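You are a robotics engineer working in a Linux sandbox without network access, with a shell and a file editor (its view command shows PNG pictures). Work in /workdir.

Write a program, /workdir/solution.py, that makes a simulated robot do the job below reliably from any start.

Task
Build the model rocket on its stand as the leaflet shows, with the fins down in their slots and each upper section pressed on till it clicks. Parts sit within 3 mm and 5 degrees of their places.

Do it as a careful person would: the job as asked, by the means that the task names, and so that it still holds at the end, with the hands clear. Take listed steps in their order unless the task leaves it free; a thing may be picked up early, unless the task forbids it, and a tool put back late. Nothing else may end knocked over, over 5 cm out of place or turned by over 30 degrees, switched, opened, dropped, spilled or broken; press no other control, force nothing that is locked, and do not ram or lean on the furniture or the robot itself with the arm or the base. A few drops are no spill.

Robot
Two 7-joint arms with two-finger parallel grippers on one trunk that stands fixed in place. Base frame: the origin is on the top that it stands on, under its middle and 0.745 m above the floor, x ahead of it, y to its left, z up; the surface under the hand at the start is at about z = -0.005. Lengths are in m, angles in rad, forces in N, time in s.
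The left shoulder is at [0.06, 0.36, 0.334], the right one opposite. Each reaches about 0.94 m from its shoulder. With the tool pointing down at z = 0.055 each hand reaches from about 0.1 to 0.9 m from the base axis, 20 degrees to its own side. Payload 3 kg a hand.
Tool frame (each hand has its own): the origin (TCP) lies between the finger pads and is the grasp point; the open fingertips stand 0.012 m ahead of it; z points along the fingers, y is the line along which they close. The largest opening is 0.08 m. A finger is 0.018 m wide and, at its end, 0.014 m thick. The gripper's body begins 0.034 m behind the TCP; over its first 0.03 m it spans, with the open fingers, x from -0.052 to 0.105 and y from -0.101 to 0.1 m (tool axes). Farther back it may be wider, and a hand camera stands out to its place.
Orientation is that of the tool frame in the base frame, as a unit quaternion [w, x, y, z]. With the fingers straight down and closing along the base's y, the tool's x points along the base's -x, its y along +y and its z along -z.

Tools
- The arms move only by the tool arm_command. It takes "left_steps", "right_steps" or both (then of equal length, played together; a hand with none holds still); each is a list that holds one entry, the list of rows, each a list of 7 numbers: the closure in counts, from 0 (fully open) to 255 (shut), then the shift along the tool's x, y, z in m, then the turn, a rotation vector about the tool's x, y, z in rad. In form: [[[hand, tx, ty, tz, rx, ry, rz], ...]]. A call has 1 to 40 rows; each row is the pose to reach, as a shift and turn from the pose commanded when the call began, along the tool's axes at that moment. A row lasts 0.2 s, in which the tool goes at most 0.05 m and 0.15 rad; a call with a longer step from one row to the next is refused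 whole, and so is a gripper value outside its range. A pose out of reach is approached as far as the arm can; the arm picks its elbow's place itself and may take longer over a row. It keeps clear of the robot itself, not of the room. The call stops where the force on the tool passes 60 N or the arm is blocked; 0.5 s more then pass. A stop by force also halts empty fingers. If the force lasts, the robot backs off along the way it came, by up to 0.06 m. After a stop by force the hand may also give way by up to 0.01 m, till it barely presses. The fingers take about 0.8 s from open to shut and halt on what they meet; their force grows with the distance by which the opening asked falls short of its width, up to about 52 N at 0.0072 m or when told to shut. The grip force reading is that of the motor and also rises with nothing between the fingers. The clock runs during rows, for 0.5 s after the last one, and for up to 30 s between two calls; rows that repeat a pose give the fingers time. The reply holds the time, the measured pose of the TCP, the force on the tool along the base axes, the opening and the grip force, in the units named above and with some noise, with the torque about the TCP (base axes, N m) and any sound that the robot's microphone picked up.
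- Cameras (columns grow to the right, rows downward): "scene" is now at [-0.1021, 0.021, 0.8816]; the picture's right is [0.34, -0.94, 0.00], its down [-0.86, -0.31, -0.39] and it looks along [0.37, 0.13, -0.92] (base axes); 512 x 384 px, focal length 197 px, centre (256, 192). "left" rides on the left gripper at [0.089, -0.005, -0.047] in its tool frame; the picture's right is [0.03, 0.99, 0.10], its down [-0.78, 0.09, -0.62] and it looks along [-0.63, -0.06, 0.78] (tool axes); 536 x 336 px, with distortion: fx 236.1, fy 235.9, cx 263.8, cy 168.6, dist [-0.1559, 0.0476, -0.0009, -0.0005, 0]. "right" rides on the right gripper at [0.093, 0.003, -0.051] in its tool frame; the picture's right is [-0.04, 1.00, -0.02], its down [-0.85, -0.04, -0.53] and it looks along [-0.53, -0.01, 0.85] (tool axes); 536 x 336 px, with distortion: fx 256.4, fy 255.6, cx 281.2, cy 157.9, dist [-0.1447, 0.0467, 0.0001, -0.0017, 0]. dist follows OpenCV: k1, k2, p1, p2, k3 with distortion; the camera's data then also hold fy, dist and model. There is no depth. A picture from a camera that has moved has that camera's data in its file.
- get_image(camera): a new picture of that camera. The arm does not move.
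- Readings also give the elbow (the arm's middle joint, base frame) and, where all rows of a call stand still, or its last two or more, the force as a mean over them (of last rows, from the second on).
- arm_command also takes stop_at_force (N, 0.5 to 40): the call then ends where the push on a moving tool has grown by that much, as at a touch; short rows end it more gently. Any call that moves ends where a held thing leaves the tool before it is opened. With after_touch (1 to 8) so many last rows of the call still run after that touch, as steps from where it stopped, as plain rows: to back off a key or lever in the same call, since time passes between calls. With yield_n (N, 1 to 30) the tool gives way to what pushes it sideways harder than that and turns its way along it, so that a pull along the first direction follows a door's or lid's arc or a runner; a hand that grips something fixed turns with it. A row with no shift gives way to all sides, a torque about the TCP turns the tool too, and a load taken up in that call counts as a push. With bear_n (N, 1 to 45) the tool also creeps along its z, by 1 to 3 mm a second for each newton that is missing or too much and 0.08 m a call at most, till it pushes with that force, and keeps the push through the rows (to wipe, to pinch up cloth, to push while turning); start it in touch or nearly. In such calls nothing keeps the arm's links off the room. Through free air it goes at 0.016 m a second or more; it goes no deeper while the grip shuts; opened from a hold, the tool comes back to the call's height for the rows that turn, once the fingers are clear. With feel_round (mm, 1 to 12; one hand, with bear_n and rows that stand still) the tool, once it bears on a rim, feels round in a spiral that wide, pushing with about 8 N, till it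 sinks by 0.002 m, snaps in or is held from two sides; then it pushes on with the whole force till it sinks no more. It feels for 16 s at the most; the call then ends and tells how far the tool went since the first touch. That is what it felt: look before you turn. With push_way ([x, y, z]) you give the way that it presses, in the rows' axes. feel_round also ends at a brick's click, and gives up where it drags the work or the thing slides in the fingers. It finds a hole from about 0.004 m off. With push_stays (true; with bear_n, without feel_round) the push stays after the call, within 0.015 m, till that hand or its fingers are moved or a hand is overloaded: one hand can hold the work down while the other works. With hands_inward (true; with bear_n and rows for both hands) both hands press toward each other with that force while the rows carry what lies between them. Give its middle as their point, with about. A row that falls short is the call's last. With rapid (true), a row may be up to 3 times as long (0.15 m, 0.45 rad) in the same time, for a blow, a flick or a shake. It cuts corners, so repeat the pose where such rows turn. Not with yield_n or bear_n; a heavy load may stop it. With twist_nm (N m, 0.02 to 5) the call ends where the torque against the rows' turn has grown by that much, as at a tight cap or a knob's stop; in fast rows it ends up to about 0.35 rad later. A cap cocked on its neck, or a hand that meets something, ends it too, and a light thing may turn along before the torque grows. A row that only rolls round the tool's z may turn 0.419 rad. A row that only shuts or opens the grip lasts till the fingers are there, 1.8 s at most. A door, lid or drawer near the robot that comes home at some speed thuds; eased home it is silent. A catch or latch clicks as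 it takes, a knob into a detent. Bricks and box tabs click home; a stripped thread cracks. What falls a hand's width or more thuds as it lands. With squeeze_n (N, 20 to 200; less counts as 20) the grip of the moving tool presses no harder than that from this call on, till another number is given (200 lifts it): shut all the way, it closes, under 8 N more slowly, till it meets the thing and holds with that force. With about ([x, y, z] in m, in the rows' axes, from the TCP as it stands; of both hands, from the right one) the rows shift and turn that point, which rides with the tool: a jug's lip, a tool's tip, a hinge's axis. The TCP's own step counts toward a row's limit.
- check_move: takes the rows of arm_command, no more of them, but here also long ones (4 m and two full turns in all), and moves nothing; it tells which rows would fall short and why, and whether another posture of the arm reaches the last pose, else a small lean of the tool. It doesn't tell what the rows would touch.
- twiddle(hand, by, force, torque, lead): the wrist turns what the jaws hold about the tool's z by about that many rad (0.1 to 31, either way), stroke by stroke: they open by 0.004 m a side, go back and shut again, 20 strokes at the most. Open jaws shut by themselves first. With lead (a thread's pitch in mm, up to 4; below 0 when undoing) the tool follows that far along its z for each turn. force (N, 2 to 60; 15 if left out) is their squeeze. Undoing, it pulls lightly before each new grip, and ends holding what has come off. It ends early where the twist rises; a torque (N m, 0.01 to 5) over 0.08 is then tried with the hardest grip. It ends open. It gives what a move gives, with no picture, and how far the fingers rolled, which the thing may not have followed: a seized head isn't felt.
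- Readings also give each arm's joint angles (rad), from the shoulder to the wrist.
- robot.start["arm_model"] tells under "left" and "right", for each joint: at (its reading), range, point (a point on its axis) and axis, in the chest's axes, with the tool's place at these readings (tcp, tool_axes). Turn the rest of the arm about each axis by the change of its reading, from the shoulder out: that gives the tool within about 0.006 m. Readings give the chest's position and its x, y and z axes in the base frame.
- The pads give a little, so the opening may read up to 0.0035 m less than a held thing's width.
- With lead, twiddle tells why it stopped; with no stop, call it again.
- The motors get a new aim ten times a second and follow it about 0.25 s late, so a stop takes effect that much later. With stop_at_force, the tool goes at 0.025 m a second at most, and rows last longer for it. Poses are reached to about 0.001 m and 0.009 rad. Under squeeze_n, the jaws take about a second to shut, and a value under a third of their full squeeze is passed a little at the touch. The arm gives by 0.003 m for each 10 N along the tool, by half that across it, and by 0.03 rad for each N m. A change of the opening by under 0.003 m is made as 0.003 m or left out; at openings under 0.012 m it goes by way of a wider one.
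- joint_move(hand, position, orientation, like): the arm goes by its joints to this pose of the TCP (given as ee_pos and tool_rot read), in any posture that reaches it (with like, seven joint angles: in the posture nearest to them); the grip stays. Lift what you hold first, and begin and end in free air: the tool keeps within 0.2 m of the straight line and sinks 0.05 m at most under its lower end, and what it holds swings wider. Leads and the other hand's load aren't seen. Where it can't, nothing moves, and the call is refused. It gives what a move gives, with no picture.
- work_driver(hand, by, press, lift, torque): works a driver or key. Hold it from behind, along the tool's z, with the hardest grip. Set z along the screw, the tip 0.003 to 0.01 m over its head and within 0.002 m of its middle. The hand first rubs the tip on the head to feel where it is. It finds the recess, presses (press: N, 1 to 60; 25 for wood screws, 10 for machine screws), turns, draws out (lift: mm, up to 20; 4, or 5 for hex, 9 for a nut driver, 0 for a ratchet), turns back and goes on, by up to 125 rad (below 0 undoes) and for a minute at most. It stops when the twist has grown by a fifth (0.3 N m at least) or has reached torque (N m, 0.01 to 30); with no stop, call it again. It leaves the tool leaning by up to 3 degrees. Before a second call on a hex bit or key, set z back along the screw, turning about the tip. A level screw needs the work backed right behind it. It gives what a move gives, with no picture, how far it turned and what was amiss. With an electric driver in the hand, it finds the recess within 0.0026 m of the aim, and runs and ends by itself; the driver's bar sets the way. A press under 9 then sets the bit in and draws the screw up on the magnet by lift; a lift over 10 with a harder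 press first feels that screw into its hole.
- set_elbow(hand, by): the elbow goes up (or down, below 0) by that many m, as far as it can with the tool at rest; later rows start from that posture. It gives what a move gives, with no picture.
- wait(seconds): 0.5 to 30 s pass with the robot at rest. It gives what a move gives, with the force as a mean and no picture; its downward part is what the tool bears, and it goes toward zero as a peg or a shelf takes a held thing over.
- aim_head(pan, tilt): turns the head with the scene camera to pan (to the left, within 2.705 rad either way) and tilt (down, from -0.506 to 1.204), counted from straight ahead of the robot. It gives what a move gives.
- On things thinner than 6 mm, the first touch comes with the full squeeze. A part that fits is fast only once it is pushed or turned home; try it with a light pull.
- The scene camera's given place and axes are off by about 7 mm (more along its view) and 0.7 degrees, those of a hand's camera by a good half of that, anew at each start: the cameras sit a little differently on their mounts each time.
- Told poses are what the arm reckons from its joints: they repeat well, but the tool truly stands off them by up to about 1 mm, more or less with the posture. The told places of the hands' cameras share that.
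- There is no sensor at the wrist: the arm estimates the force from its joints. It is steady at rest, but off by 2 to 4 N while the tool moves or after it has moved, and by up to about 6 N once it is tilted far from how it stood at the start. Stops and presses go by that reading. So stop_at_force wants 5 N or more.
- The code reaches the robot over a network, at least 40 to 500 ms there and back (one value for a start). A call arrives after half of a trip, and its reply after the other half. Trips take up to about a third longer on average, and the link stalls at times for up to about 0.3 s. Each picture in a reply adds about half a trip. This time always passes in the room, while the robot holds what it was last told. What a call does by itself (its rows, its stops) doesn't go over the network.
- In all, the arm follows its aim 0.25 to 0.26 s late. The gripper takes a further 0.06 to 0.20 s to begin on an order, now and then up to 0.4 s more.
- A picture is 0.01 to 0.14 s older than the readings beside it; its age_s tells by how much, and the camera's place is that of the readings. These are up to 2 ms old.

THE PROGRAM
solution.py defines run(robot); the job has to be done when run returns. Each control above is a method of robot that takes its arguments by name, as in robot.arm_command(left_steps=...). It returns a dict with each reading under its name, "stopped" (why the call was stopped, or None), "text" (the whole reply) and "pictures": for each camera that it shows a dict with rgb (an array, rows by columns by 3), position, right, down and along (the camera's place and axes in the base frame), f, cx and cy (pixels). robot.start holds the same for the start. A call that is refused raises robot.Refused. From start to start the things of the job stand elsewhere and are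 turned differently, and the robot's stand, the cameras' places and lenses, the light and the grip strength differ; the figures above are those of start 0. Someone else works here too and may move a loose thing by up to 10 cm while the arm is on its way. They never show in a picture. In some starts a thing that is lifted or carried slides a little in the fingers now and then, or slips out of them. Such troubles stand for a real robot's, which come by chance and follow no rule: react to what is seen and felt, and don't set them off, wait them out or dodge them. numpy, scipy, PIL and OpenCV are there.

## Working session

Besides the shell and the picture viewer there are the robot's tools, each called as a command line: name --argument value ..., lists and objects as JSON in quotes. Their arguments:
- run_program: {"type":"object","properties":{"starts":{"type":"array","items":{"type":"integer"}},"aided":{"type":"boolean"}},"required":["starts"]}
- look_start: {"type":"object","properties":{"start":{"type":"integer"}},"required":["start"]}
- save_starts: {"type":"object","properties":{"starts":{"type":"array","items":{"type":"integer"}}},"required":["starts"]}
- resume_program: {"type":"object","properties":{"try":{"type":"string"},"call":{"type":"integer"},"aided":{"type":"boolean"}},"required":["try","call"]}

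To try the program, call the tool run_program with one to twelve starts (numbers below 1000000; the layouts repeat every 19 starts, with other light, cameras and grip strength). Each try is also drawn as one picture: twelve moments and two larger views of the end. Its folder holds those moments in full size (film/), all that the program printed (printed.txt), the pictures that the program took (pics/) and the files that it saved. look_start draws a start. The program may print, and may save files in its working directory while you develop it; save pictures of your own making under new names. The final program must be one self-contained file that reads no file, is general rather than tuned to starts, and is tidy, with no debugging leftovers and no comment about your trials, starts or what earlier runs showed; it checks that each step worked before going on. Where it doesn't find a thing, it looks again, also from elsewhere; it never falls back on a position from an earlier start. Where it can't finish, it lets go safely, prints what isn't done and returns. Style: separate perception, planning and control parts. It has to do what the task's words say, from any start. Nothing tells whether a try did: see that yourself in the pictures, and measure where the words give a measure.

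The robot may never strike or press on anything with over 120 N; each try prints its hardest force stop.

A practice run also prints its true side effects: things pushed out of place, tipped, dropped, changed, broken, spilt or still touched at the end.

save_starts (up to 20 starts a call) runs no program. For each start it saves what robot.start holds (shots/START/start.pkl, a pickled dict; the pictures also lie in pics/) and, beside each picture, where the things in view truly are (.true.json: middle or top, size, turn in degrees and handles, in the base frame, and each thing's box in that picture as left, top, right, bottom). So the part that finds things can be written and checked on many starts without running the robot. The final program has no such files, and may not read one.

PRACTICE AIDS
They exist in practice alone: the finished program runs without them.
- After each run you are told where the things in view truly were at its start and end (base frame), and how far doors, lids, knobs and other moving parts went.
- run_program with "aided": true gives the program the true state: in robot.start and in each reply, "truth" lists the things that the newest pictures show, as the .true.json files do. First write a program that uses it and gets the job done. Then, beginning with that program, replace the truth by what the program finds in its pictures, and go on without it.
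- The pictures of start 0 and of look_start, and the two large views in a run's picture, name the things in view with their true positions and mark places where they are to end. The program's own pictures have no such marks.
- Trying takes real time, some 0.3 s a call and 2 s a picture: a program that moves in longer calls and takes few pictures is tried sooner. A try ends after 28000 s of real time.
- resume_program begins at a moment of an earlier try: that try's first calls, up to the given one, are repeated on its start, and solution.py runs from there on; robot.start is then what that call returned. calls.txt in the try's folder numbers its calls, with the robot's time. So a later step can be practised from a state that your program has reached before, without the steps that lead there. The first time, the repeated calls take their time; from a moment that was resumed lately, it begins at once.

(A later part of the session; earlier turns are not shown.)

```bash
cd /workdir && cat src/00_head.py src/10_geometry.py src/20_shapes.py src/21_models.py
```

```text
"""Builds the model rocket on its stand."""

import collections
import copy
import dataclasses
import functools
import itertools
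import re

import cv2
import numpy as np
from scipy.spatial import ConvexHull
from scipy.spatial.distance import cdist
from scipy.spatial.transform import Rotation
from scipy.stats import trim_mean

# ======================================================================================
# Geometry helpers. A pose is a 4 x 4 matrix; most helpers also take stacks of poses.
# ======================================================================================

UP = np.array([0.0, 0.0, 1.0])
SIDES = ("left", "right")
THIRD = 2 * np.pi / 3


def other(side):
    return "right" if side == "left" else "left"


def unit(v):
    v = np.asarray(v, float)
    return v / np.maximum(np.linalg.norm(v, axis=-1, keepdims=True), 1e-12)


def norm(v):
    return np.linalg.norm(v, axis=-1)


def wrap(angle, period=2 * np.pi):
    return (angle + period / 2) % period - period / 2


def pose(rotation=None, position=(0, 0, 0)):
    T = np.eye(4)
    if rotation is not None:
        T[:3, :3] = rotation
    T[:3, 3] = position
    return T


def shift(*offset):
    return pose(None, offset[0] if len(offset) == 1 else offset)


def raised(T, height):
    return shift(0, 0, height) @ T


def resized(T, size):
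    return pose(T[:3, :3], T[:3, 3] * size)


def turn(axis, angle):
    """Turn about the axis 'x', 'y' or 'z'; an array of angles gives a stack."""
    angle = np.asarray(angle, float)
    i, j = {"x": (1, 2), "y": (2, 0), "z": (0, 1)}[axis]
    T = np.zeros(angle.shape + (4, 4))
    T[...] = np.eye(4)
    T[..., i, i] = T[..., j, j] = np.cos(angle)
    T[..., j, i] = np.sin(angle)
    T[..., i, j] = -T[..., j, i]
    return T


def inv(T):
    out = np.zeros_like(T)
    out[..., :3, :3] = np.swapaxes(T[..., :3, :3], -1, -2)
    out[..., :3, 3] = -(out[..., :3, :3] @ T[..., :3, 3:])[..., 0]
    out[..., 3, 3] = 1
    return out


def apply(T, points):
    return np.asarray(points, float) @ T[:3, :3].T + T[:3, 3]


def from_step(step):
    """Pose of a shift (first three numbers) and a rotation vector (last three)."""
    return pose(cv2.Rodrigues(np.asarray(step[3:6], float))[0], step[:3])


def to_step(T):
    return np.r_[T[:3, 3], Rotation.from_matrix(T[:3, :3]).as_rotvec()]


def between(A, B, step, angle):
    """Poses on the straight way from A to B, at most that far apart; B is the last."""
    way = to_step(inv(A) @ B)
    count = max(1, int(np.ceil(max(norm(way[:3]) / step, norm(way[3:]) / angle))))
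    return [A @ from_step(way * (i + 1) / count) for i in range(count)]


def frame(z, x_hint, position=(0, 0, 0)):
    """Pose with that z axis whose x axis lies nearest to the hint."""
    z = unit(z)
    y = np.cross(z, x_hint)
    y = unit(y if norm(y) > 1e-6 else np.cross(z, np.roll(x_hint, 1)))
    return pose(np.stack([np.cross(y, z), y, z], 1), position)


def aligned(T, like):
    """The pose T, turned about its own z axis to match the other one best."""
    return frame(T[:3, 2], like[:3, 0], T[:3, 3])


def heading(angle):
    return np.array([np.cos(angle), np.sin(angle), 0.0])


def bearing(v):
    return np.arctan2(v[1], v[0])


def angle_between(a, b):
    return np.arccos(np.clip(np.sum(unit(a) * unit(b), -1), -1, 1))


def lattice(reach, step):
    """Offsets on a grid that reaches so far along x, y and z, the smallest first."""
    axes = [np.arange(-round(r / step), round(r / step) + 1) * step for r in reach]
    offsets = np.stack(np.meshgrid(*axes, indexing="ij"), -1).reshape(-1, 3)
    return offsets[np.argsort(norm(offsets), kind="stable")]


# ======================================================================================
# PERCEPTION: shapes. A shape gives points on its edges and tells what it hides.
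# ======================================================================================

MM = 0.001


def along_lines(lines, spacing):
    """Points and directions along straight lines, keeping off their ends."""
    points, ways = [np.zeros((0, 3))], [np.zeros((0, 3))]
    for a, b in np.asarray(lines, float):
        count = max(1, int(norm(b - a) / spacing + 0.37))
        points.append(a + (b - a) * ((np.arange(count) + 1) / (count + 1))[:, None])
        ways.append(np.tile(unit(b - a), (count, 1)))
    return np.vstack(points), np.vstack(ways)


def loop_lines(corners):
    return list(zip(corners, np.roll(corners, -1, 0)))


def prism(outline, axis, low, high):
    """The two end faces of a convex outline drawn out along an axis."""
    return [np.insert(np.array(outline, float), axis, level, 1) for level in (low, high)]


def box(xs, ys, zs):
    return prism([(xs[0], ys[0]), (xs[1], ys[0]), (xs[1], ys[1]), (xs[0], ys[1])], 2, *zs)


class Blocks:
    """A shape made of convex prisms."""

    def __init__(self, prisms, spacing, lines=None):
        self.prisms = prisms
        self.corners = np.array([corner for faces in prisms for corner in np.vstack(faces)])
        self.planes = [np.unique(ConvexHull(np.vstack(faces)).equations.round(9), axis=0)
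                       for faces in prisms]
        if lines is None:
            lines = [line for a, b in prisms for line in loop_lines(a) + loop_lines(b) + list(zip(a, b))]
        self.points, self.ways = along_lines(lines, spacing)

    def edges(self, eye):
        return self.points, self.ways, np.ones(len(self.points), bool)

    def hides(self, points, eye, grown):
        """Whether the shape, grown by that much, lies between each point and the eye."""
        hidden = np.zeros(len(points), bool)
        for planes in self.planes:
            start = points @ planes[:, :3].T + planes[:, 3] - grown
            rate = (eye - points) @ planes[:, :3].T + 1e-12
            cross = -start / rate
            hidden |= np.where(rate < 0, cross, 0).max(1) < np.where(rate > 0, cross, 1).min(1)
        return hidden


class Turned:
    """A shape turned round its z axis. The side, the rings and the bore are (radius, height) pairs.

    A ring as high as the bore is deep is a fine seam, which shows only from close by."""

    def __init__(self, side, rings, bore=(0.0, -1.0), spacing=1.5 * MM):
        self.side, self.bore = np.array(side, float), bore
        self.radius, self.height = self.side.max(0)
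        round_about = np.arange(24) * np.pi / 12
        hoops = [self.ring(r, z, round_about)[0] for r, z in side]
        self.corners, self.prisms = np.vstack(hoops), list(zip(hoops, hoops[1:]))
        parts = [self.ring(r, z, np.linspace(0, 2 * np.pi, min(120, int(2 * np.pi * r / spacing)), False))
                 for r, z in rings]
        self.points, self.ways = (np.vstack(column) for column in zip(*parts))
        flank = [((r, 0, z), (r2, 0, z2)) for (r, z), (r2, z2) in zip(side, side[1:]) if z2 - z > 0.5 * MM]
        self.flank = along_lines(flank, spacing)

    @staticmethod
    def ring(radius, height, angles):
        c, s = np.cos(angles), np.sin(angles)
        return np.c_[radius * c, radius * s, np.full(len(c), height)], np.c_[-s, c, 0 * c]

    def edges(self, eye):
        (r, _, z), (dr, _, dz) = self.flank[0].T, self.flank[1].T
        cosine = (r + dr / dz * (eye[2] - z)) / max(norm(eye[:2]), 1e-9)
        points, ways, valid = [self.points], [self.ways], [(self.points[:, 2] != self.bore[1]) | (norm(eye) < 0.15)]
        for sign in (1, -1):
            angle = bearing(eye) + sign * np.arccos(np.clip(cosine, -1, 1))
            points.append(np.c_[r * np.cos(angle), r * np.sin(angle), z])
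            ways.append(np.c_[dr * np.cos(angle), dr * np.sin(angle), dz])
            valid.append(abs(cosine) < 0.95)
        return np.vstack(points), np.vstack(ways), np.concatenate(valid)

    def radius_at(self, z):
        return np.interp(z, self.side[:, 1], self.side[:, 0])

    def contains(self, points, grown):
        r, z = norm(points[..., :2]), points[..., 2]
        inside = (z > -grown) & (z < self.height + grown) & (r < self.radius_at(z - grown) + grown)
        return inside & ((r > self.bore[0] - grown) | (z > self.bore[1] - grown))

    def hides(self, points, eye, grown):
        rays = unit(eye - points)
        offset = points - UP * self.height / 2
        nearest = -np.sum(offset * rays, 1)
        size = np.hypot(self.radius, self.height / 2) + abs(grown)
        half = np.sqrt(np.maximum(size ** 2 - norm(offset) ** 2 + nearest ** 2, 0))
        first, last = np.maximum(nearest - half, 0), np.minimum(nearest + half, norm(eye - points))
        near = last > first
        steps = first[near, None] + (last - first)[near, None] * np.linspace(0.02, 1, 50) ** 1.4
        hidden = np.zeros(len(points), bool)
        hidden[near] = self.contains(points[near, None] + rays[near, None] * steps[..., None], grown).any(1)
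        return hidden


class SlottedCan(Turned):
    """The fin can: three T-slots run down from its top, the first along its x axis."""

    def __init__(self, radius, shoulder, spigot, height, bore, back, lip, pocket, neck, floor):
        side = [(radius, 0), (radius, shoulder), (spigot, shoulder + 1e-6), (spigot, height)]
        super().__init__(side, side + [(bore, height)], (bore, 1.0), 1.2 * MM)
        self.back, self.lip, self.pocket, self.neck, self.floor = back, lip, pocket, neck, floor
        whole = ~self.in_slot(self.points, -0.7 * MM)
        mouth, rim = np.sqrt(spigot ** 2 - neck ** 2), np.sqrt(radius ** 2 - neck ** 2)
        top = [(mouth, neck), (lip, neck), (lip, pocket), (back, pocket)]
        top = [(x, y, height) for x, y in top + [(x, -y) for x, y in top[::-1]]]
        down = [line for y in (neck, -neck) for line in (
            ((mouth, y, height), (mouth, y, shoulder)), ((mouth, y, shoulder), (rim, y, shoulder)),
            ((rim, y, shoulder), (rim, y, floor)))]
        points, ways = (np.vstack(column) for column in zip(
            along_lines(list(zip(top, top[1:])), 0.9 * MM), along_lines(down, 2 * MM)))
        thirds = turn("z", np.arange(3) * THIRD)
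        self.points = np.vstack([self.points[whole]] + [apply(T, points) for T in thirds])
        self.ways = np.vstack([self.ways[whole]] + [apply(T, ways) for T in thirds])

    def in_slot(self, points, grown):
        angle = wrap(np.arctan2(points[..., 1], points[..., 0]), THIRD)
        r = norm(points[..., :2])
        x, y = r * np.cos(angle), abs(r * np.sin(angle))
        width = np.where(x < self.lip - grown, self.pocket, self.neck) - grown
        return (x > self.back + grown) & (y < width) & (points[..., 2] > self.floor)

    def contains(self, points, grown):
        inside = super().contains(points, grown)
        inside[inside] = ~self.in_slot(points[inside], grown)
        return inside


class Assembly:
    """A shape made of several things."""

    def __init__(self, members):
        self.members = members
        self.corners = np.vstack([member.corners for member in members])

    def edges(self, eye):
        found = []
        for member in self.members:
            points, ways, valid = member.kind.shape.edges(member.local(eye))
            found.append((apply(member.pose, points), ways @ member.pose[:3, :3].T, valid))
        return [np.concatenate(column) for column in zip(*found)]

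    def hides(self, points, eye, grown):
        return np.any([m.kind.shape.hides(m.local(points), m.local(eye), grown) for m in self.members], 0)


# ======================================================================================
# PERCEPTION: the things of the job, in mm at their nominal size
# ======================================================================================

def mm(values):
    return np.array(values, float) * MM


def finger_shape(opening):
    outlines = ([(0, 12), (14, 12), (15, -6), (0, -6)],
                [(8, -6), (17, -6), (27, -24), (27, -36), (17, -36), (15, -20)])
    return Blocks([prism((mm(outline) + [opening / 2, 0]) * [sign, 1], 0, -9.5 * MM, 9.5 * MM)
                   for outline in outlines for sign in (1, -1)], 1.0, [])


def pad_lines(opening):
    """The sharp borders of the finger pads that the hand's own camera sees."""
    lines = mm([((9, 9.3, -5.5), (9, 9.27, 7)), ((8, 7.8, -6), (-8, 7.8, -6)),
                ((7, 1, 11.15), (7, 7, 11.15)), ((-9, 1, -5.25), (-9, 7, -5.25))]) + [0, opening / 2, 0]
    return Blocks([], 0.6 * MM, np.vstack([lines, lines * [1, -1, 1]]))


def fin_shape():
    """A fin: the back of its bead lies along z, its lower edge along x. The bead's foot tapers."""
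    plate = [(4.2, 0), (50.7, 0), (50.7, 15.8), (12.6, 40), (4.2, 40)]
    lines = [((x, -y, z), (x, y, z)) for x, y, z in (
        (1.2, 2.7, 0), (0, 3.9, 40), (50.7, 2, 0), (50.7, 2, 15.8))]
    for t, b, tip in ((2.07, 3.9, 2.7), (-2.07, -3.9, -2.7)):
        chain = [(x, t, z) for x, z in plate] + [(4.2, b, 40), (0, b, 40), (0, b, 3), (1.2, tip, 0)]
        lines += list(zip(chain, chain[1:])) + [((4.2, b, 3), (4.2, b, 40)), ((4.2, b, 3), (4.2, t, 1))]
    bead = box(*mm([(0, 4.2), (-3.9, 3.9), (3, 40)]))
    blade = prism(mm(plate + [(1.2, 40), (1.2, 0)]), 1, *mm([-2.07, 2.07]))
    return Blocks([bead, blade], 1.2 * MM, mm(lines))


def turned(side, rings, bore=(0, -1)):
    return Turned(mm(side), mm(rings), mm(bore))


def lying(height, tilt):
    return shift(0, 0, height * MM) @ turn("y", np.radians(tilt))


def holder_shape():
    """The fin holder: a bar along x, cut by three slots."""
    blocks = [box(*mm([ends, (-17, 17), (0, 17.4)]))
              for ends in ((-70, -52.4), (-47.6, -2.4), (2.4, 47.6), (52.4, 70))]
    return Blocks([box(*mm([(-70, 70), (-17, 17), (0, 17.4)]))], 3 * MM,
                  [line for _, top in blocks for line in loop_lines(top)])


def easel_shape():
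    """A leaflet: a board that leans back over its base plate, the front edge on -y."""
    board = [(-210, -96, 2), (210, -96, 2), (210, 57, 265), (-210, 57, 265)]
    plate = [(210, -96, 2), (210, 96, 2), (-210, 96, 2), (-210, -96, 2)]
    prisms = [prism(mm([(-96, 2), (-92, 0), (60, 263), (57, 265)]), 0, -0.21, 0.21),
              prism(mm([(-92, 0), (94, 0), (22, 195)]), 0, -0.15, 0.15),
              box((-0.21, 0.21), (-0.096, 0.096), (0, 0.002))]
    return Blocks(prisms, 12 * MM, mm(loop_lines(board) + loop_lines(plate)[:3]))


@dataclasses.dataclass(eq=False)
class Kind:
    """A kind of thing.

    clarity is the share of its edges that show from afar. It has its colour at the spots; those
    of a turned shape turn to face the camera. girth bounds the radius of the coloured patch round
    the first spot. rests are the poses in which it can lie on a table, the usual one first."""

    name: str
    shape: object
    clarity: float = 1.0
    colour: str = None
    spots: np.ndarray = None
    girth: tuple = None
    rests: tuple = (np.eye(4),)


def on_axis(*heights):
    return mm([(0, 0, z) for z in heights])


STAND = Kind("stand", turned(
    [(60.2, 0), (60.2, 14.9), (12.8, 14.91), (12.8, 30.9), (6.9, 30.91), (6.9, 70.1), (5.6, 71.9)],
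    [(60.2, 2.2), (60.2, 14.9), (12.8, 15.8), (13, 30.9), (6.9, 30.9), (6.9, 70.1), (5.6, 71.9)]), 0.6)
CAN = Kind("fin can", SlottedCan(*mm([21, 46.8, 18, 58.9, 7.2, 11.1, 16, 4.25, 2.4, 6])),
           0.52, "black", mm([(0, 0, 20), (20, 0, 10), (20, 0, 30), (0, 0, 58)]), (4, 32),
           (np.eye(4), lying(21, 90)))
FIN = Kind("fin", fin_shape(), 0.6, "red",
           mm([(17, 0, 17), (3, 0, 35), (3, 0, 20), (15, 0, 30), (40, 0, 15)]),
           (5, 22), (np.eye(4), *shift(0, 0, 3.9 * MM) @ turn("y", 0.04) @ turn("x", [np.pi / 2, -np.pi / 2])))
TUBE = Kind("body tube", turned(
    [(21.15, 0), (21.15, 85), (16.4, 85.01), (16.4, 96.8)],
    [(21.15, z) for z in (0, 58.2, 67.9, 71.2, 74, 85)] + [(18.5, 0), (16.4, 85), (16.4, 96.8)], (18.4, 14)),
    0.58, "red", mm([(21, 0, 63), (18, 10, 63), (18, -10, 63)]), (1.5, 11), (lying(21, 90), np.eye(4)))
BAY = Kind("payload bay", turned(
    [(20.8, 0), (21, 0.4), (21, 22.8), (16, 42.9), (16, 50.6), (13, 50.61), (13, 60.4)],
    [(20.8, 0), (21, 14), (17, 0), (16, 50.6), (13, 50.6), (13, 60.4)], (17, 14)),
    0.55, "blue", on_axis(22, 5, 35, 45, 55), (10, 30), (lying(24, 100), lying(21, 90), np.eye(4)))
CONE = Kind("nose cone", turned(
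    [(15.95, 0), (15.95, 19), (15.4, 27), (13.7, 38), (11.5, 48), (8.5, 57), (5.3, 62.5), (2, 65.5)],
    [(15.9, 0), (15.95, 12.2), (13.3, 0)], (13.3, 12.2)),
    0.75, "red", on_axis(20, 4, 32, 45, 57), (9, 24), (lying(16.3, 94), np.eye(4)))
HOLDER = Kind("fin holder", holder_shape(), 0.6, "wood",
              mm([(25, 0, 16)] + [(x, y, 16) for x in (-63, -25, 25, 63) for y in (-9, 9)]), (7, 28))
LEAFLET = Kind("leaflet", easel_shape(), 0.6)
PLAIN_COLOURED = (FIN, BAY, CONE)


@dataclasses.dataclass
class Joint:
    """A part slides down onto its base by depth, till its origin is at seat; both are in mm."""

    base: Kind
    seat: tuple
    depth: float
    clicks: bool = False


JOINTS = {CAN: Joint(STAND, (0, 0, 31), 41),
          FIN: Joint(CAN, (11.48, 0, 5.5), 53.4),
          TUBE: Joint(CAN, (0, 0, 46.8), 12.1, True),
          BAY: Joint(TUBE, (0, 0, 85), 12, True),
          CONE: Joint(BAY, (0, 0, 50.7), 10, True)}


@dataclasses.dataclass(eq=False)
class Thing:
    """A thing of some kind at a pose; size is its ratio to the nominal size."""

    kind: Kind
    pose: np.ndarray
    size: float = 1.0

    def scaled(self):
        return self.pose @ np.diag([self.size] * 3 + [1])

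    @property
    def corners(self):
        return apply(self.scaled, self.kind.shape.corners)

    def middle(self):
        corners = self.kind.shape.corners
        return apply(self.scaled, (corners.min(0) + corners.max(0)) / 2)

    def reach(self):
        """The radius of a ball round the middle that holds the thing."""
        return norm(np.ptp(self.kind.shape.corners, axis=0)) * self.size / 2

    @property
    def stands_round(self):
        return isinstance(self.kind.shape, Turned) and abs(self.pose[2, 2]) > 0.7

    def members(self):
        """The things that it is made of, each at its own pose."""
        if not isinstance(self.kind.shape, Assembly):
            return [self]
        return [self.at(self.pose @ resized(member.pose, self.size), member.kind)
                for member in self.kind.shape.members]

    def local(self, points):
        """The points in the frame of the thing's nominal shape."""
        return apply(inv(self.pose), points) / self.size

    def at(self, T, kind=None):
        return Thing(kind or self.kind, T, self.size)

    def joined(self, part):
        """The thing with the part fixed to it."""
        members = [Thing(t.kind, resized(inv(self.pose) @ t.pose, 1 / self.size)) for t in self.members + [part]]
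        return self.at(self.pose, dataclasses.replace(self.kind, shape=Assembly(members), clarity=0.55))

    def place(self, *nominal_mm):
        """The pose of a point of the thing, given in mm at the nominal size."""
        return self.pose @ shift(mm(nominal_mm) * self.size)


@functools.lru_cache(maxsize=None)
def fingers(opening_mm):
    return Kind("fingers", finger_shape(opening_mm * MM))


def trunk(shoulders):
    """The robot's mast and the feet of its arms, as things that hide the table."""
    foot = Kind("robot", Blocks([box((-.16, .1), (-.097, .097), (-.01, 0)),
                                 box((-.13, .06), (-.06, .06), (0, .14)),
                                 box((-.05, .05), (-.05, .05), (0, .39))], 1.0, []))
    mast = Kind("robot", Blocks([prism([0.05 * heading(i * np.pi / 4)[:2] for i in range(8)], 2, -.01, .05),
                                 box((-.145, .065), (-.027, .027), (.05, .1)),
                                 prism([(-.03, .1), (.02, .1), (-.14, .85), (-.19, .85)], 1, -.02, .02)], 1.0, []))
    return [Thing(mast, np.eye(4))] + [Thing(foot, shift(x, y, 0)) for x, y, _ in shoulders]
```

```bash
cd /workdir && cat src/22_views.py src/23_calib.py src/24_fit.py
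```

```text
# ======================================================================================
# PERCEPTION: pictures, and the edges of a shape in them
# ======================================================================================

def told_pose(picture):
    """A picture's camera pose as the robot tells it: x right, y down, z ahead."""
    u, _, vt = np.linalg.svd(np.stack([picture[k] for k in ("right", "down", "along")], 1))
    return pose(u @ vt, picture["position"])


def pick(image, pixels):
    """The image's values at (column, row) positions of any array shape."""
    flat = pixels.reshape(-1, 2).astype(np.float32)
    grid = np.zeros((len(flat) // 512 + 1, 512, 2), np.float32)
    grid.reshape(-1, 2)[:len(flat)] = flat
    values = cv2.remap(image, grid, None, cv2.INTER_LINEAR, borderMode=cv2.BORDER_REPLICATE)
    return values.reshape((-1,) + image.shape[2:])[:len(flat)].reshape(pixels.shape[:-1] + image.shape[2:])


def grain_of(tones):
    """Each pixel's edge direction as a vector of the doubled angle, up to 1 long."""
    gx, gy = (cv2.Sobel(tones, cv2.CV_32F, i, 1 - i) / 8 for i in (1, 0))
    xx, yy, xy = (gx * gx).sum(2), (gy * gy).sum(2), (gx * gy).sum(2)
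    field = np.dstack([xx - yy, 2 * xy]) / (xx + yy + 16)[..., None]
    return np.pad(cv2.GaussianBlur(field, (0, 0), 0.7)[1:-1, 1:-1], ((1, 1), (1, 1), (0, 0)))


class View:
    """A picture with its camera. A hand camera's view also knows its tool and fingers."""

    # Brightness and two colour differences; colour counts more, as shadows have none.
    CHANNELS = np.array([[0.33, 0.34, 0.33], [0.9, -0.9, 0], [-0.4, -0.4, 0.8]], np.float32)

    def __init__(self, picture, tool=None, opening=0.0):
        self.picture, self.rgb = picture, np.ascontiguousarray(picture["rgb"])
        self.size = np.array(self.rgb.shape[1::-1])
        self.focal = np.array([picture["f"], picture.get("fy", picture["f"])], float)
        self.centre = np.array([picture["cx"], picture["cy"]], float) - 0.5
        self.dist = np.array(picture.get("dist", np.zeros(5)), float)
        self.tool, self.opening = tool, opening
        self.told = told_pose(picture)
        self.place(self.told)
        self.smooth = cv2.GaussianBlur(self.rgb.astype(np.float32), (0, 0), 0.7)
        self.tones = self.smooth @ self.CHANNELS.T
        self.screens = [] if tool is None else [Thing(fingers(round(opening / MM)), tool)]

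    def grain(self):
        return grain_of(self.tones)

    def colours(self):
        """A mask for each colour name, judged against the grey of the table."""
        top = self.smooth.max(2)
        plain = (self.smooth.min(2) > 0.7 * top) & (top > 60) & (top < 240)
        grey = np.median(self.smooth[plain][::7], 0) if plain.any() else np.float32(128)
        hue, purity, light = cv2.split(cv2.cvtColor(self.smooth / grey, cv2.COLOR_RGB2HSV))
        masks = {"red": ((hue < 22) | (hue > 338)) & (purity > 0.28) & (light > 0.2),
                 "wood": (hue > 22) & (hue < 90) & (purity > 0.13) & (light > 0.4),
                 "blue": (hue > 195) & (hue < 245) & (purity > 0.22) & (light > 0.2),
                 "black": light < 0.5,
                 "any": (purity > 0.35) & (light > 0.4)}
        return {name: mask.astype(np.float32) for name, mask in masks.items()}

    def place(self, T):
        self.pose, self.to_camera, self.eye = T, inv(T), T[:3, 3]

    def pixels(self, local):
        """Where points given in the camera's frame show."""
        k1, k2, p1, p2, k3 = self.dist.tolist()
        depth = np.maximum(local[..., 2], 1e-4)
        x, y = local[..., 0] / depth, local[..., 1] / depth
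        r2 = np.minimum(x * x + y * y, 4.0)
        radial = 1 + r2 * (k1 + r2 * (k2 + r2 * k3))
        bent = [x * radial + 2 * p1 * x * y + p2 * (r2 + 2 * x * x),
                y * radial + p1 * (r2 + 2 * y * y) + 2 * p2 * x * y]
        return np.stack(bent, -1) * self.focal + self.centre

    def project(self, points):
        return self.pixels(apply(self.to_camera, points))

    def frames(self, points, border=3):
        """Whether the points lie inside the picture."""
        local = apply(self.to_camera, points)
        pixels = self.pixels(local)
        ahead = local[..., 2] > 0.6 * norm(local[..., :2])
        return ahead & (pixels > border).all(-1) & (pixels < self.size - 1 - border).all(-1)

    def shows(self, points, others=()):
        """Whether the points lie in the picture, hidden by no finger and by none of the things."""
        shown = self.frames(points)
        rays = unit(points - self.eye)
        for thing in self.screens + list(others):
            way = thing.middle - self.eye
            near = shown & (way @ way - (rays @ way) ** 2 < (thing.reach + 0.003) ** 2)
            if near.any():
                shown[near] = ~thing.kind.shape.hides(thing.local(points[near]), thing.local(self.eye), 2 * MM)
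        return shown

    def local_rays(self, pixels):
        seen = ((np.asarray(pixels, float) - self.centre) / self.focal).reshape(-1, 1, 2)
        steps = (cv2.TERM_CRITERIA_COUNT, 30, 0)
        flat = cv2.undistortPointsIter(seen, np.eye(3), self.dist, None, None, steps)[:, 0]
        return unit(np.c_[flat, np.ones(len(flat))])

    def on_level(self, pixels, z):
        """Where the rays through the pixels meet a level; far away if they do not."""
        rays = self.local_rays(pixels) @ self.pose[:3, :3].T
        return self.eye + rays * ((z - self.eye[2]) / np.minimum(rays[:, 2:], -1e-3))


class Trace:
    """The edge points of a thing that a view shows, and the picture's edges near them."""

    def __init__(self, view, thing, others=(), most=1000):
        self.view, shape, T = view, thing.kind.shape, thing.scaled
        eye = thing.local(view.eye)
        points, ways, shown = shape.edges(eye)
        shown &= np.arange(len(points)) % (len(points) // most + 1) == 0
        shown &= abs(np.sum(ways * unit(eye - points), 1)) < np.resize([0.995, 0.95, 0.97, 0.9], len(points))
        shown[shown] = view.shows(apply(T, points[shown]), others)
        shown[shown] = ~shape.hides(points[shown], eye, -0.15 * MM)
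        self.points = points[shown]
        self.local = apply(view.to_camera @ T, self.points)
        self.pixels = view.pixels(self.local)
        way = unit(view.project(apply(T, self.points + 1e-4 * ways[shown])) - self.pixels)
        self.normals = way[:, ::-1] * [1, -1]
        self.stress = np.ones(len(way))   # how much each point counts toward the support

    def spans(self):
        """How much upright and how much level edge each point stands for; points on one spot share it."""
        crowding = np.exp(-(cdist(self.pixels, self.pixels) / 2.5) ** 2).sum(1)
        return self.normals ** 2 / crowding[:, None]

    def support(self, offsets):
        """How well the picture's edges run along the points, for each shift in the base frame."""
        nx, ny = self.normals.T
        local = self.local + (offsets @ self.view.pose[:3, :3])[:, None]
        grain = pick(self.view.grain, self.view.pixels(local.astype(np.float32)))
        wanted = np.c_[nx * nx - ny * ny, 2 * nx * ny] * self.stress[:, None]
        return grain.reshape(len(offsets), -1) @ wanted.ravel() / max(self.stress.sum(), 1)

    def match(self, reach):
        """Takes the best edge within that many pixels across each point."""
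        steps = np.arange(-reach - 1, reach + 1.01, 0.5)
        sideways = self.normals[:, None, None, ::-1] * [1, -1] * np.array([-1.2, 0, 1.2])[:, None]
        grid = self.pixels[:, None, None] + self.normals[:, None, None] * steps[:, None, None] + sideways
        profile = pick(self.view.tones, grid).mean(2)
        slope = norm(profile[:, 2:] - profile[:, :-2])
        left, middle, right = slope[:, :-2], slope[:, 1:-1], slope[:, 2:]
        merit = ((middle >= left) & (middle > right)) * middle / (middle + 12)
        best = (merit * np.exp(-(steps[2:-2] / reach) ** 2)).argmax(1)
        rows = np.arange(len(best))
        a, b, c = left[rows, best], middle[rows, best], right[rows, best]
        offset = steps[2:-2][best] + np.clip(0.25 * (c - a) / np.maximum(2 * b - a - c, 1e-6), -.25, .25)
        self.found = self.pixels + self.normals * offset[:, None]
        self.weights = np.clip((b - 2) / 6, 0, 1) * (merit[rows, best] > 0)
        return self

    def misses(self, to_camera):
        """Distances in pixels from the matched edges, for a pose in the camera's frame."""
        return np.sum((self.view.pixels(apply(to_camera, self.points)) - self.found) * self.normals, 1)


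def robust_solve(misses, weights, x, width, noise=1.0, rounds=4):
    """Minimises the misses, with little regard for those beyond width, plus |x| squared."""
    base, start = misses(x), x
    J = np.stack([(misses(x + step) - base) / 1e-3 for step in np.eye(len(x)) * 1e-3], 1)
    for _ in range(rounds):
        miss = base + J @ (x - start)
        w = weights / (1 + (miss / width) ** 2) ** 2 / noise ** 2
        H = J.T @ (J * w[:, None]) + np.eye(len(x))
        x = x - np.linalg.solve(H, J.T @ (w * miss) + x)
    return x


# ======================================================================================
# PERCEPTION: how a hand camera truly sits on its gripper
# ======================================================================================

def matched_rays(views):
    """For each pair of views, the rays to the features that both of them show."""
    finder, features = cv2.SIFT_create(1500, contrastThreshold=0.02), []
    for view in views:
        spots, marks = finder.detectAndCompute(cv2.cvtColor(view.rgb, cv2.COLOR_RGB2GRAY), None)
        if len(spots) > 10:
            features.append((view, view.local_rays([np.subtract(s.pt, 0.25) for s in spots]), marks))
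    pairs = []
    for (a, rays_a, marks_a), (b, rays_b, marks_b) in itertools.combinations(features, 2):
        good = [(m.queryIdx, m.trainIdx) for m, n in cv2.BFMatcher().knnMatch(marks_a, marks_b, 2)
                if m.distance < 0.75 * n.distance]
        if good and norm(a.eye - b.eye) > 0.05:
            i, j = np.transpose(good)
            pairs.append((a, b, rays_a[i], rays_b[j]))
    return pairs


def ray_gaps(pair, mount):
    """By how many pixels each two matched rays miss each other."""
    a, b, rays_a, rays_b = pair
    A, B = a.tool @ mount, b.tool @ mount
    u, v, base = rays_a @ A[:3, :3].T, rays_b @ B[:3, :3].T, unit(B[:3, 3] - A[:3, 3])
    across_u, across_v = np.cross(base, u), np.cross(base, v)
    return a.focal[0] * np.sum(across_u * v, 1) / np.hypot(norm(across_u), norm(across_v))


def calibrate_mount(views):
    """The camera's pose in the tool frame, from its own finger pads and from features of the room."""
    spread = np.array([0.003, 0.003, 0.005] + [0.006] * 3)
    told = inv(views[0].tool) @ views[0].told
    blend = View(dict(views[0].picture, rgb=np.mean([view.rgb for view in views], 0)))
    pads = Thing(Kind("pads", pad_lines(views[0].opening)), np.eye(4))
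    pairs = matched_rays(views)

    def mount(x):
        return told @ from_step(x * spread)

    def gaps(x):
        return np.concatenate([[]] + [ray_gaps(pair, mount(x)) for pair in pairs])

    def pad_trace(x):
        blend.place(mount(x))
        return Trace(blend, pads)

    def refined(x):
        for width in (3, 2, 1.5, 1, 1, 0.7):
            trace = pad_trace(x).match(max(width, 2))
            weights = np.r_[trace.weights, np.full(len(gaps(x)), 0.5)]
            x = robust_solve(lambda x: np.r_[trace.misses(inv(mount(x))), gaps(x)], weights, x, width, 0.5)
        return x

    def merit(x):
        return pad_trace(x).support(np.zeros((1, 3)))[0] * (20 + np.exp(-2 * gaps(x) ** 2).sum())

    shifts = lattice([0.012, 0.012, 0.0105], 0.00075) * [1, 1, 2]
    support = pad_trace(np.zeros(6)).support(-shifts @ told[:3, :3].T) - (norm(shifts / spread[:3]) / 10) ** 2
    good = np.argsort(-support)[:1000]
    guesses = thin_out(shifts[good], support[good], 0.004)[:6]
    return mount(max((refined(np.r_[guess, 0, 0, 0] / spread) for guess in guesses), key=merit))


# ======================================================================================
# PERCEPTION: fitting a thing to pictures
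# ======================================================================================

def traces(thing, views, others=(), most=1000):
    """The thing's traces in those views that show enough of it past the other things."""
    found = [Trace(view, thing, others, most) for view in views]
    return [trace for trace in found if len(trace.points) >= 15]


def edge_support(found, offsets=np.zeros((1, 3))):
    """How well the traces lie on edges, from 0 to 1, for each shift of the thing."""
    if not found:
        return np.zeros(len(offsets))
    return np.average([trace.support(offsets) for trace in found], 0, [len(t.points) for t in found])


def slide(guesses, views, offsets, others=(), toll=0.03):
    """The guess, shifted by one of the offsets, whose edges the views bear out best.

    The longest shift is taken only where it gains more support than the toll."""
    best, best_merit = guesses[0], -np.inf
    for guess in guesses:
        merit = edge_support(traces(guess, views, others, 200), offsets)
        merit = merit - toll * norm(offsets) / max(norm(offsets).max(), MM)
        if merit.max() > best_merit:
            best, best_merit = guess.at(shift(offsets[merit.argmax()]) @ guess.pose), merit.max()
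    return best


def fit(thing, views, spread, others=(), about=None, expected=None, reaches=(4, 3, 2, 2)):
    """Draws the thing onto the edges near it.

    spread tells how far it may be off the expected pose: three shifts and three turns in the
    frame about (by default, the base's axes at its middle), and its size."""
    about = shift(thing.middle) if about is None else about
    expected = thing.pose if expected is None else expected
    spread = np.maximum(spread, 1e-6)
    view_spread = 0.25 * MM * min(1.0, np.ptp([view.eye for view in views], axis=0).max() / 0.2 + 0.1)

    def moved(x):
        step = x[:7] * spread
        return Thing(thing.kind, about @ from_step(step) @ inv(about) @ expected, thing.size + step[6])

    def misses(x):
        T, slips = moved(x).scaled, x[7:].reshape(-1, 3) * view_spread
        return np.concatenate([t.misses(t.view.to_camera @ shift(slips[views.index(t.view)]) @ T)
                               for t in found])

    x = np.zeros(7 + 3 * len(views))
    x[:6] = to_step(inv(about) @ thing.pose @ inv(expected) @ about) / spread[:6]
    for reach in reaches:
        found = [trace.match(reach) for trace in traces(moved(x), views, others)]
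        if found:
            weights = np.concatenate([t.weights * min(1, 0.15 / t.local[:, 2].mean()) for t in found])
            x = robust_solve(misses, weights, x, 0.4 * reach)
    return moved(x)


def slots_matched(thing, views, others=()):
    """The thing, turned about its axis so that the fin can's slots lie on the dark spots of its top, if they show."""
    can = next((member for member in thing.members[::-1] if member.kind is not FIN), thing)
    if can.kind is not CAN:
        return thing
    angles = np.arange(72) * np.pi / 36
    ring = apply(can.scaled, Turned.ring(13.6 * MM, CAN.shape.height, angles)[0])
    wave, spread = 0j, 1e-9
    for view in views:
        shown = view.shows(ring, others)
        if shown.mean() > 0.45 and unit(view.eye - ring[0]) @ can.pose[:3, 2] > 0.4:
            light = np.log(pick(view.tones, view.project(ring[shown]))[:, 0] + 10)
            dark = np.maximum(np.median(light) - light, 0)
            wave += np.mean((dark - dark.mean()) * np.exp(3j * angles[shown]))
            spread += dark.std()
    angle = np.angle(wave) / 3
    return thing.at(thing.pose @ turn("z", angle)) if abs(wave) > 0.3 * spread and abs(angle) > 0.12 else thing


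def outline_mask(thing, view):
    """The pixels that the thing covers."""
    shape, mask = thing.kind.shape, np.zeros(view.rgb.shape[:2], np.uint8)
    for faces in shape.prisms:
        corners = view.project(apply(thing.scaled, np.vstack(faces)))
        cv2.fillConvexPoly(mask, cv2.convexHull((corners * 8).astype(np.int32)), 1, shift=3)
    return mask > 0


class GripFit:
    """Finds how a part lies between the pads, from the hand's own view and its former pose in the tool frame."""

    def __init__(self, part, view, others):
        self.view, self.others, self.former = view, others, part.at(view.tool @ part.pose)
        self.shares = np.maximum(Trace(view, self.former, others).spans().sum(0), 3)
        self.area = max(outline_mask(self.former, view).sum(), 1)

    def edge_merit(self, part, offsets):
        """Support less the unlikeliness of the slide. The few edges across the picture count as much as the rest."""
        trace, tool = Trace(self.view, part, self.others), self.view.tool
        trace.stress = trace.spans() @ (50 / self.shares)
        slip = to_step(inv(tool) @ part.pose @ inv(self.former.pose) @ tool)
        surprise = (norm(offsets @ tool[:3, :3] + slip[:3]) / 0.005) ** 2 + (slip[4] / 0.09) ** 2
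        return (trace.support(offsets) - 0.2) * min(trace.stress.sum() / 100, 1.2) - 0.012 * surprise

    def merit(self, part):
        merit = self.edge_merit(part, np.zeros((1, 3)))[0]
        if part.kind in PLAIN_COLOURED:
            merit += np.sum(self.view.colours[part.kind.colour][outline_mask(part, self.view)] - 0.5) / self.area
        return merit

    def fitted(self, guess, shifts, tilt):
        return fit(guess, [self.view], [shifts, 0.0002, shifts, 0.003, tilt, 0.003, 0], self.others,
                   self.view.tool, self.former.pose, (3, 3, 2, 2))

    def solve(self):
        """The part in the tool frame, and whether it has slid."""
        tool, former = self.view.tool, self.former
        offsets = lattice([0.014, 0, 0.014], 0.001) @ tool[:3, :3].T
        guesses = [former.at(T @ former.pose) for T in tool @ turn("y", np.arange(-12, 13) * 0.04) @ inv(tool)]
        guesses = [part.at(shift(offsets[self.edge_merit(part, offsets).argmax()]) @ part.pose) for part in guesses]
        far = max((self.fitted(part, 0.004, 0.1) for part in sorted(guesses, key=self.merit)[-4:]), key=self.merit)
        near = self.fitted(former, 0.0007, 0.01)
        apart = cv2.erode(np.uint8(outline_mask(far, self.view) ^ outline_mask(near, self.view)), np.ones((3, 3)))
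        slid = self.merit(far) > self.merit(near) + 0.09 and apart.sum() > 15
        return former.at(inv(tool) @ (far if slid else near).pose), slid
```

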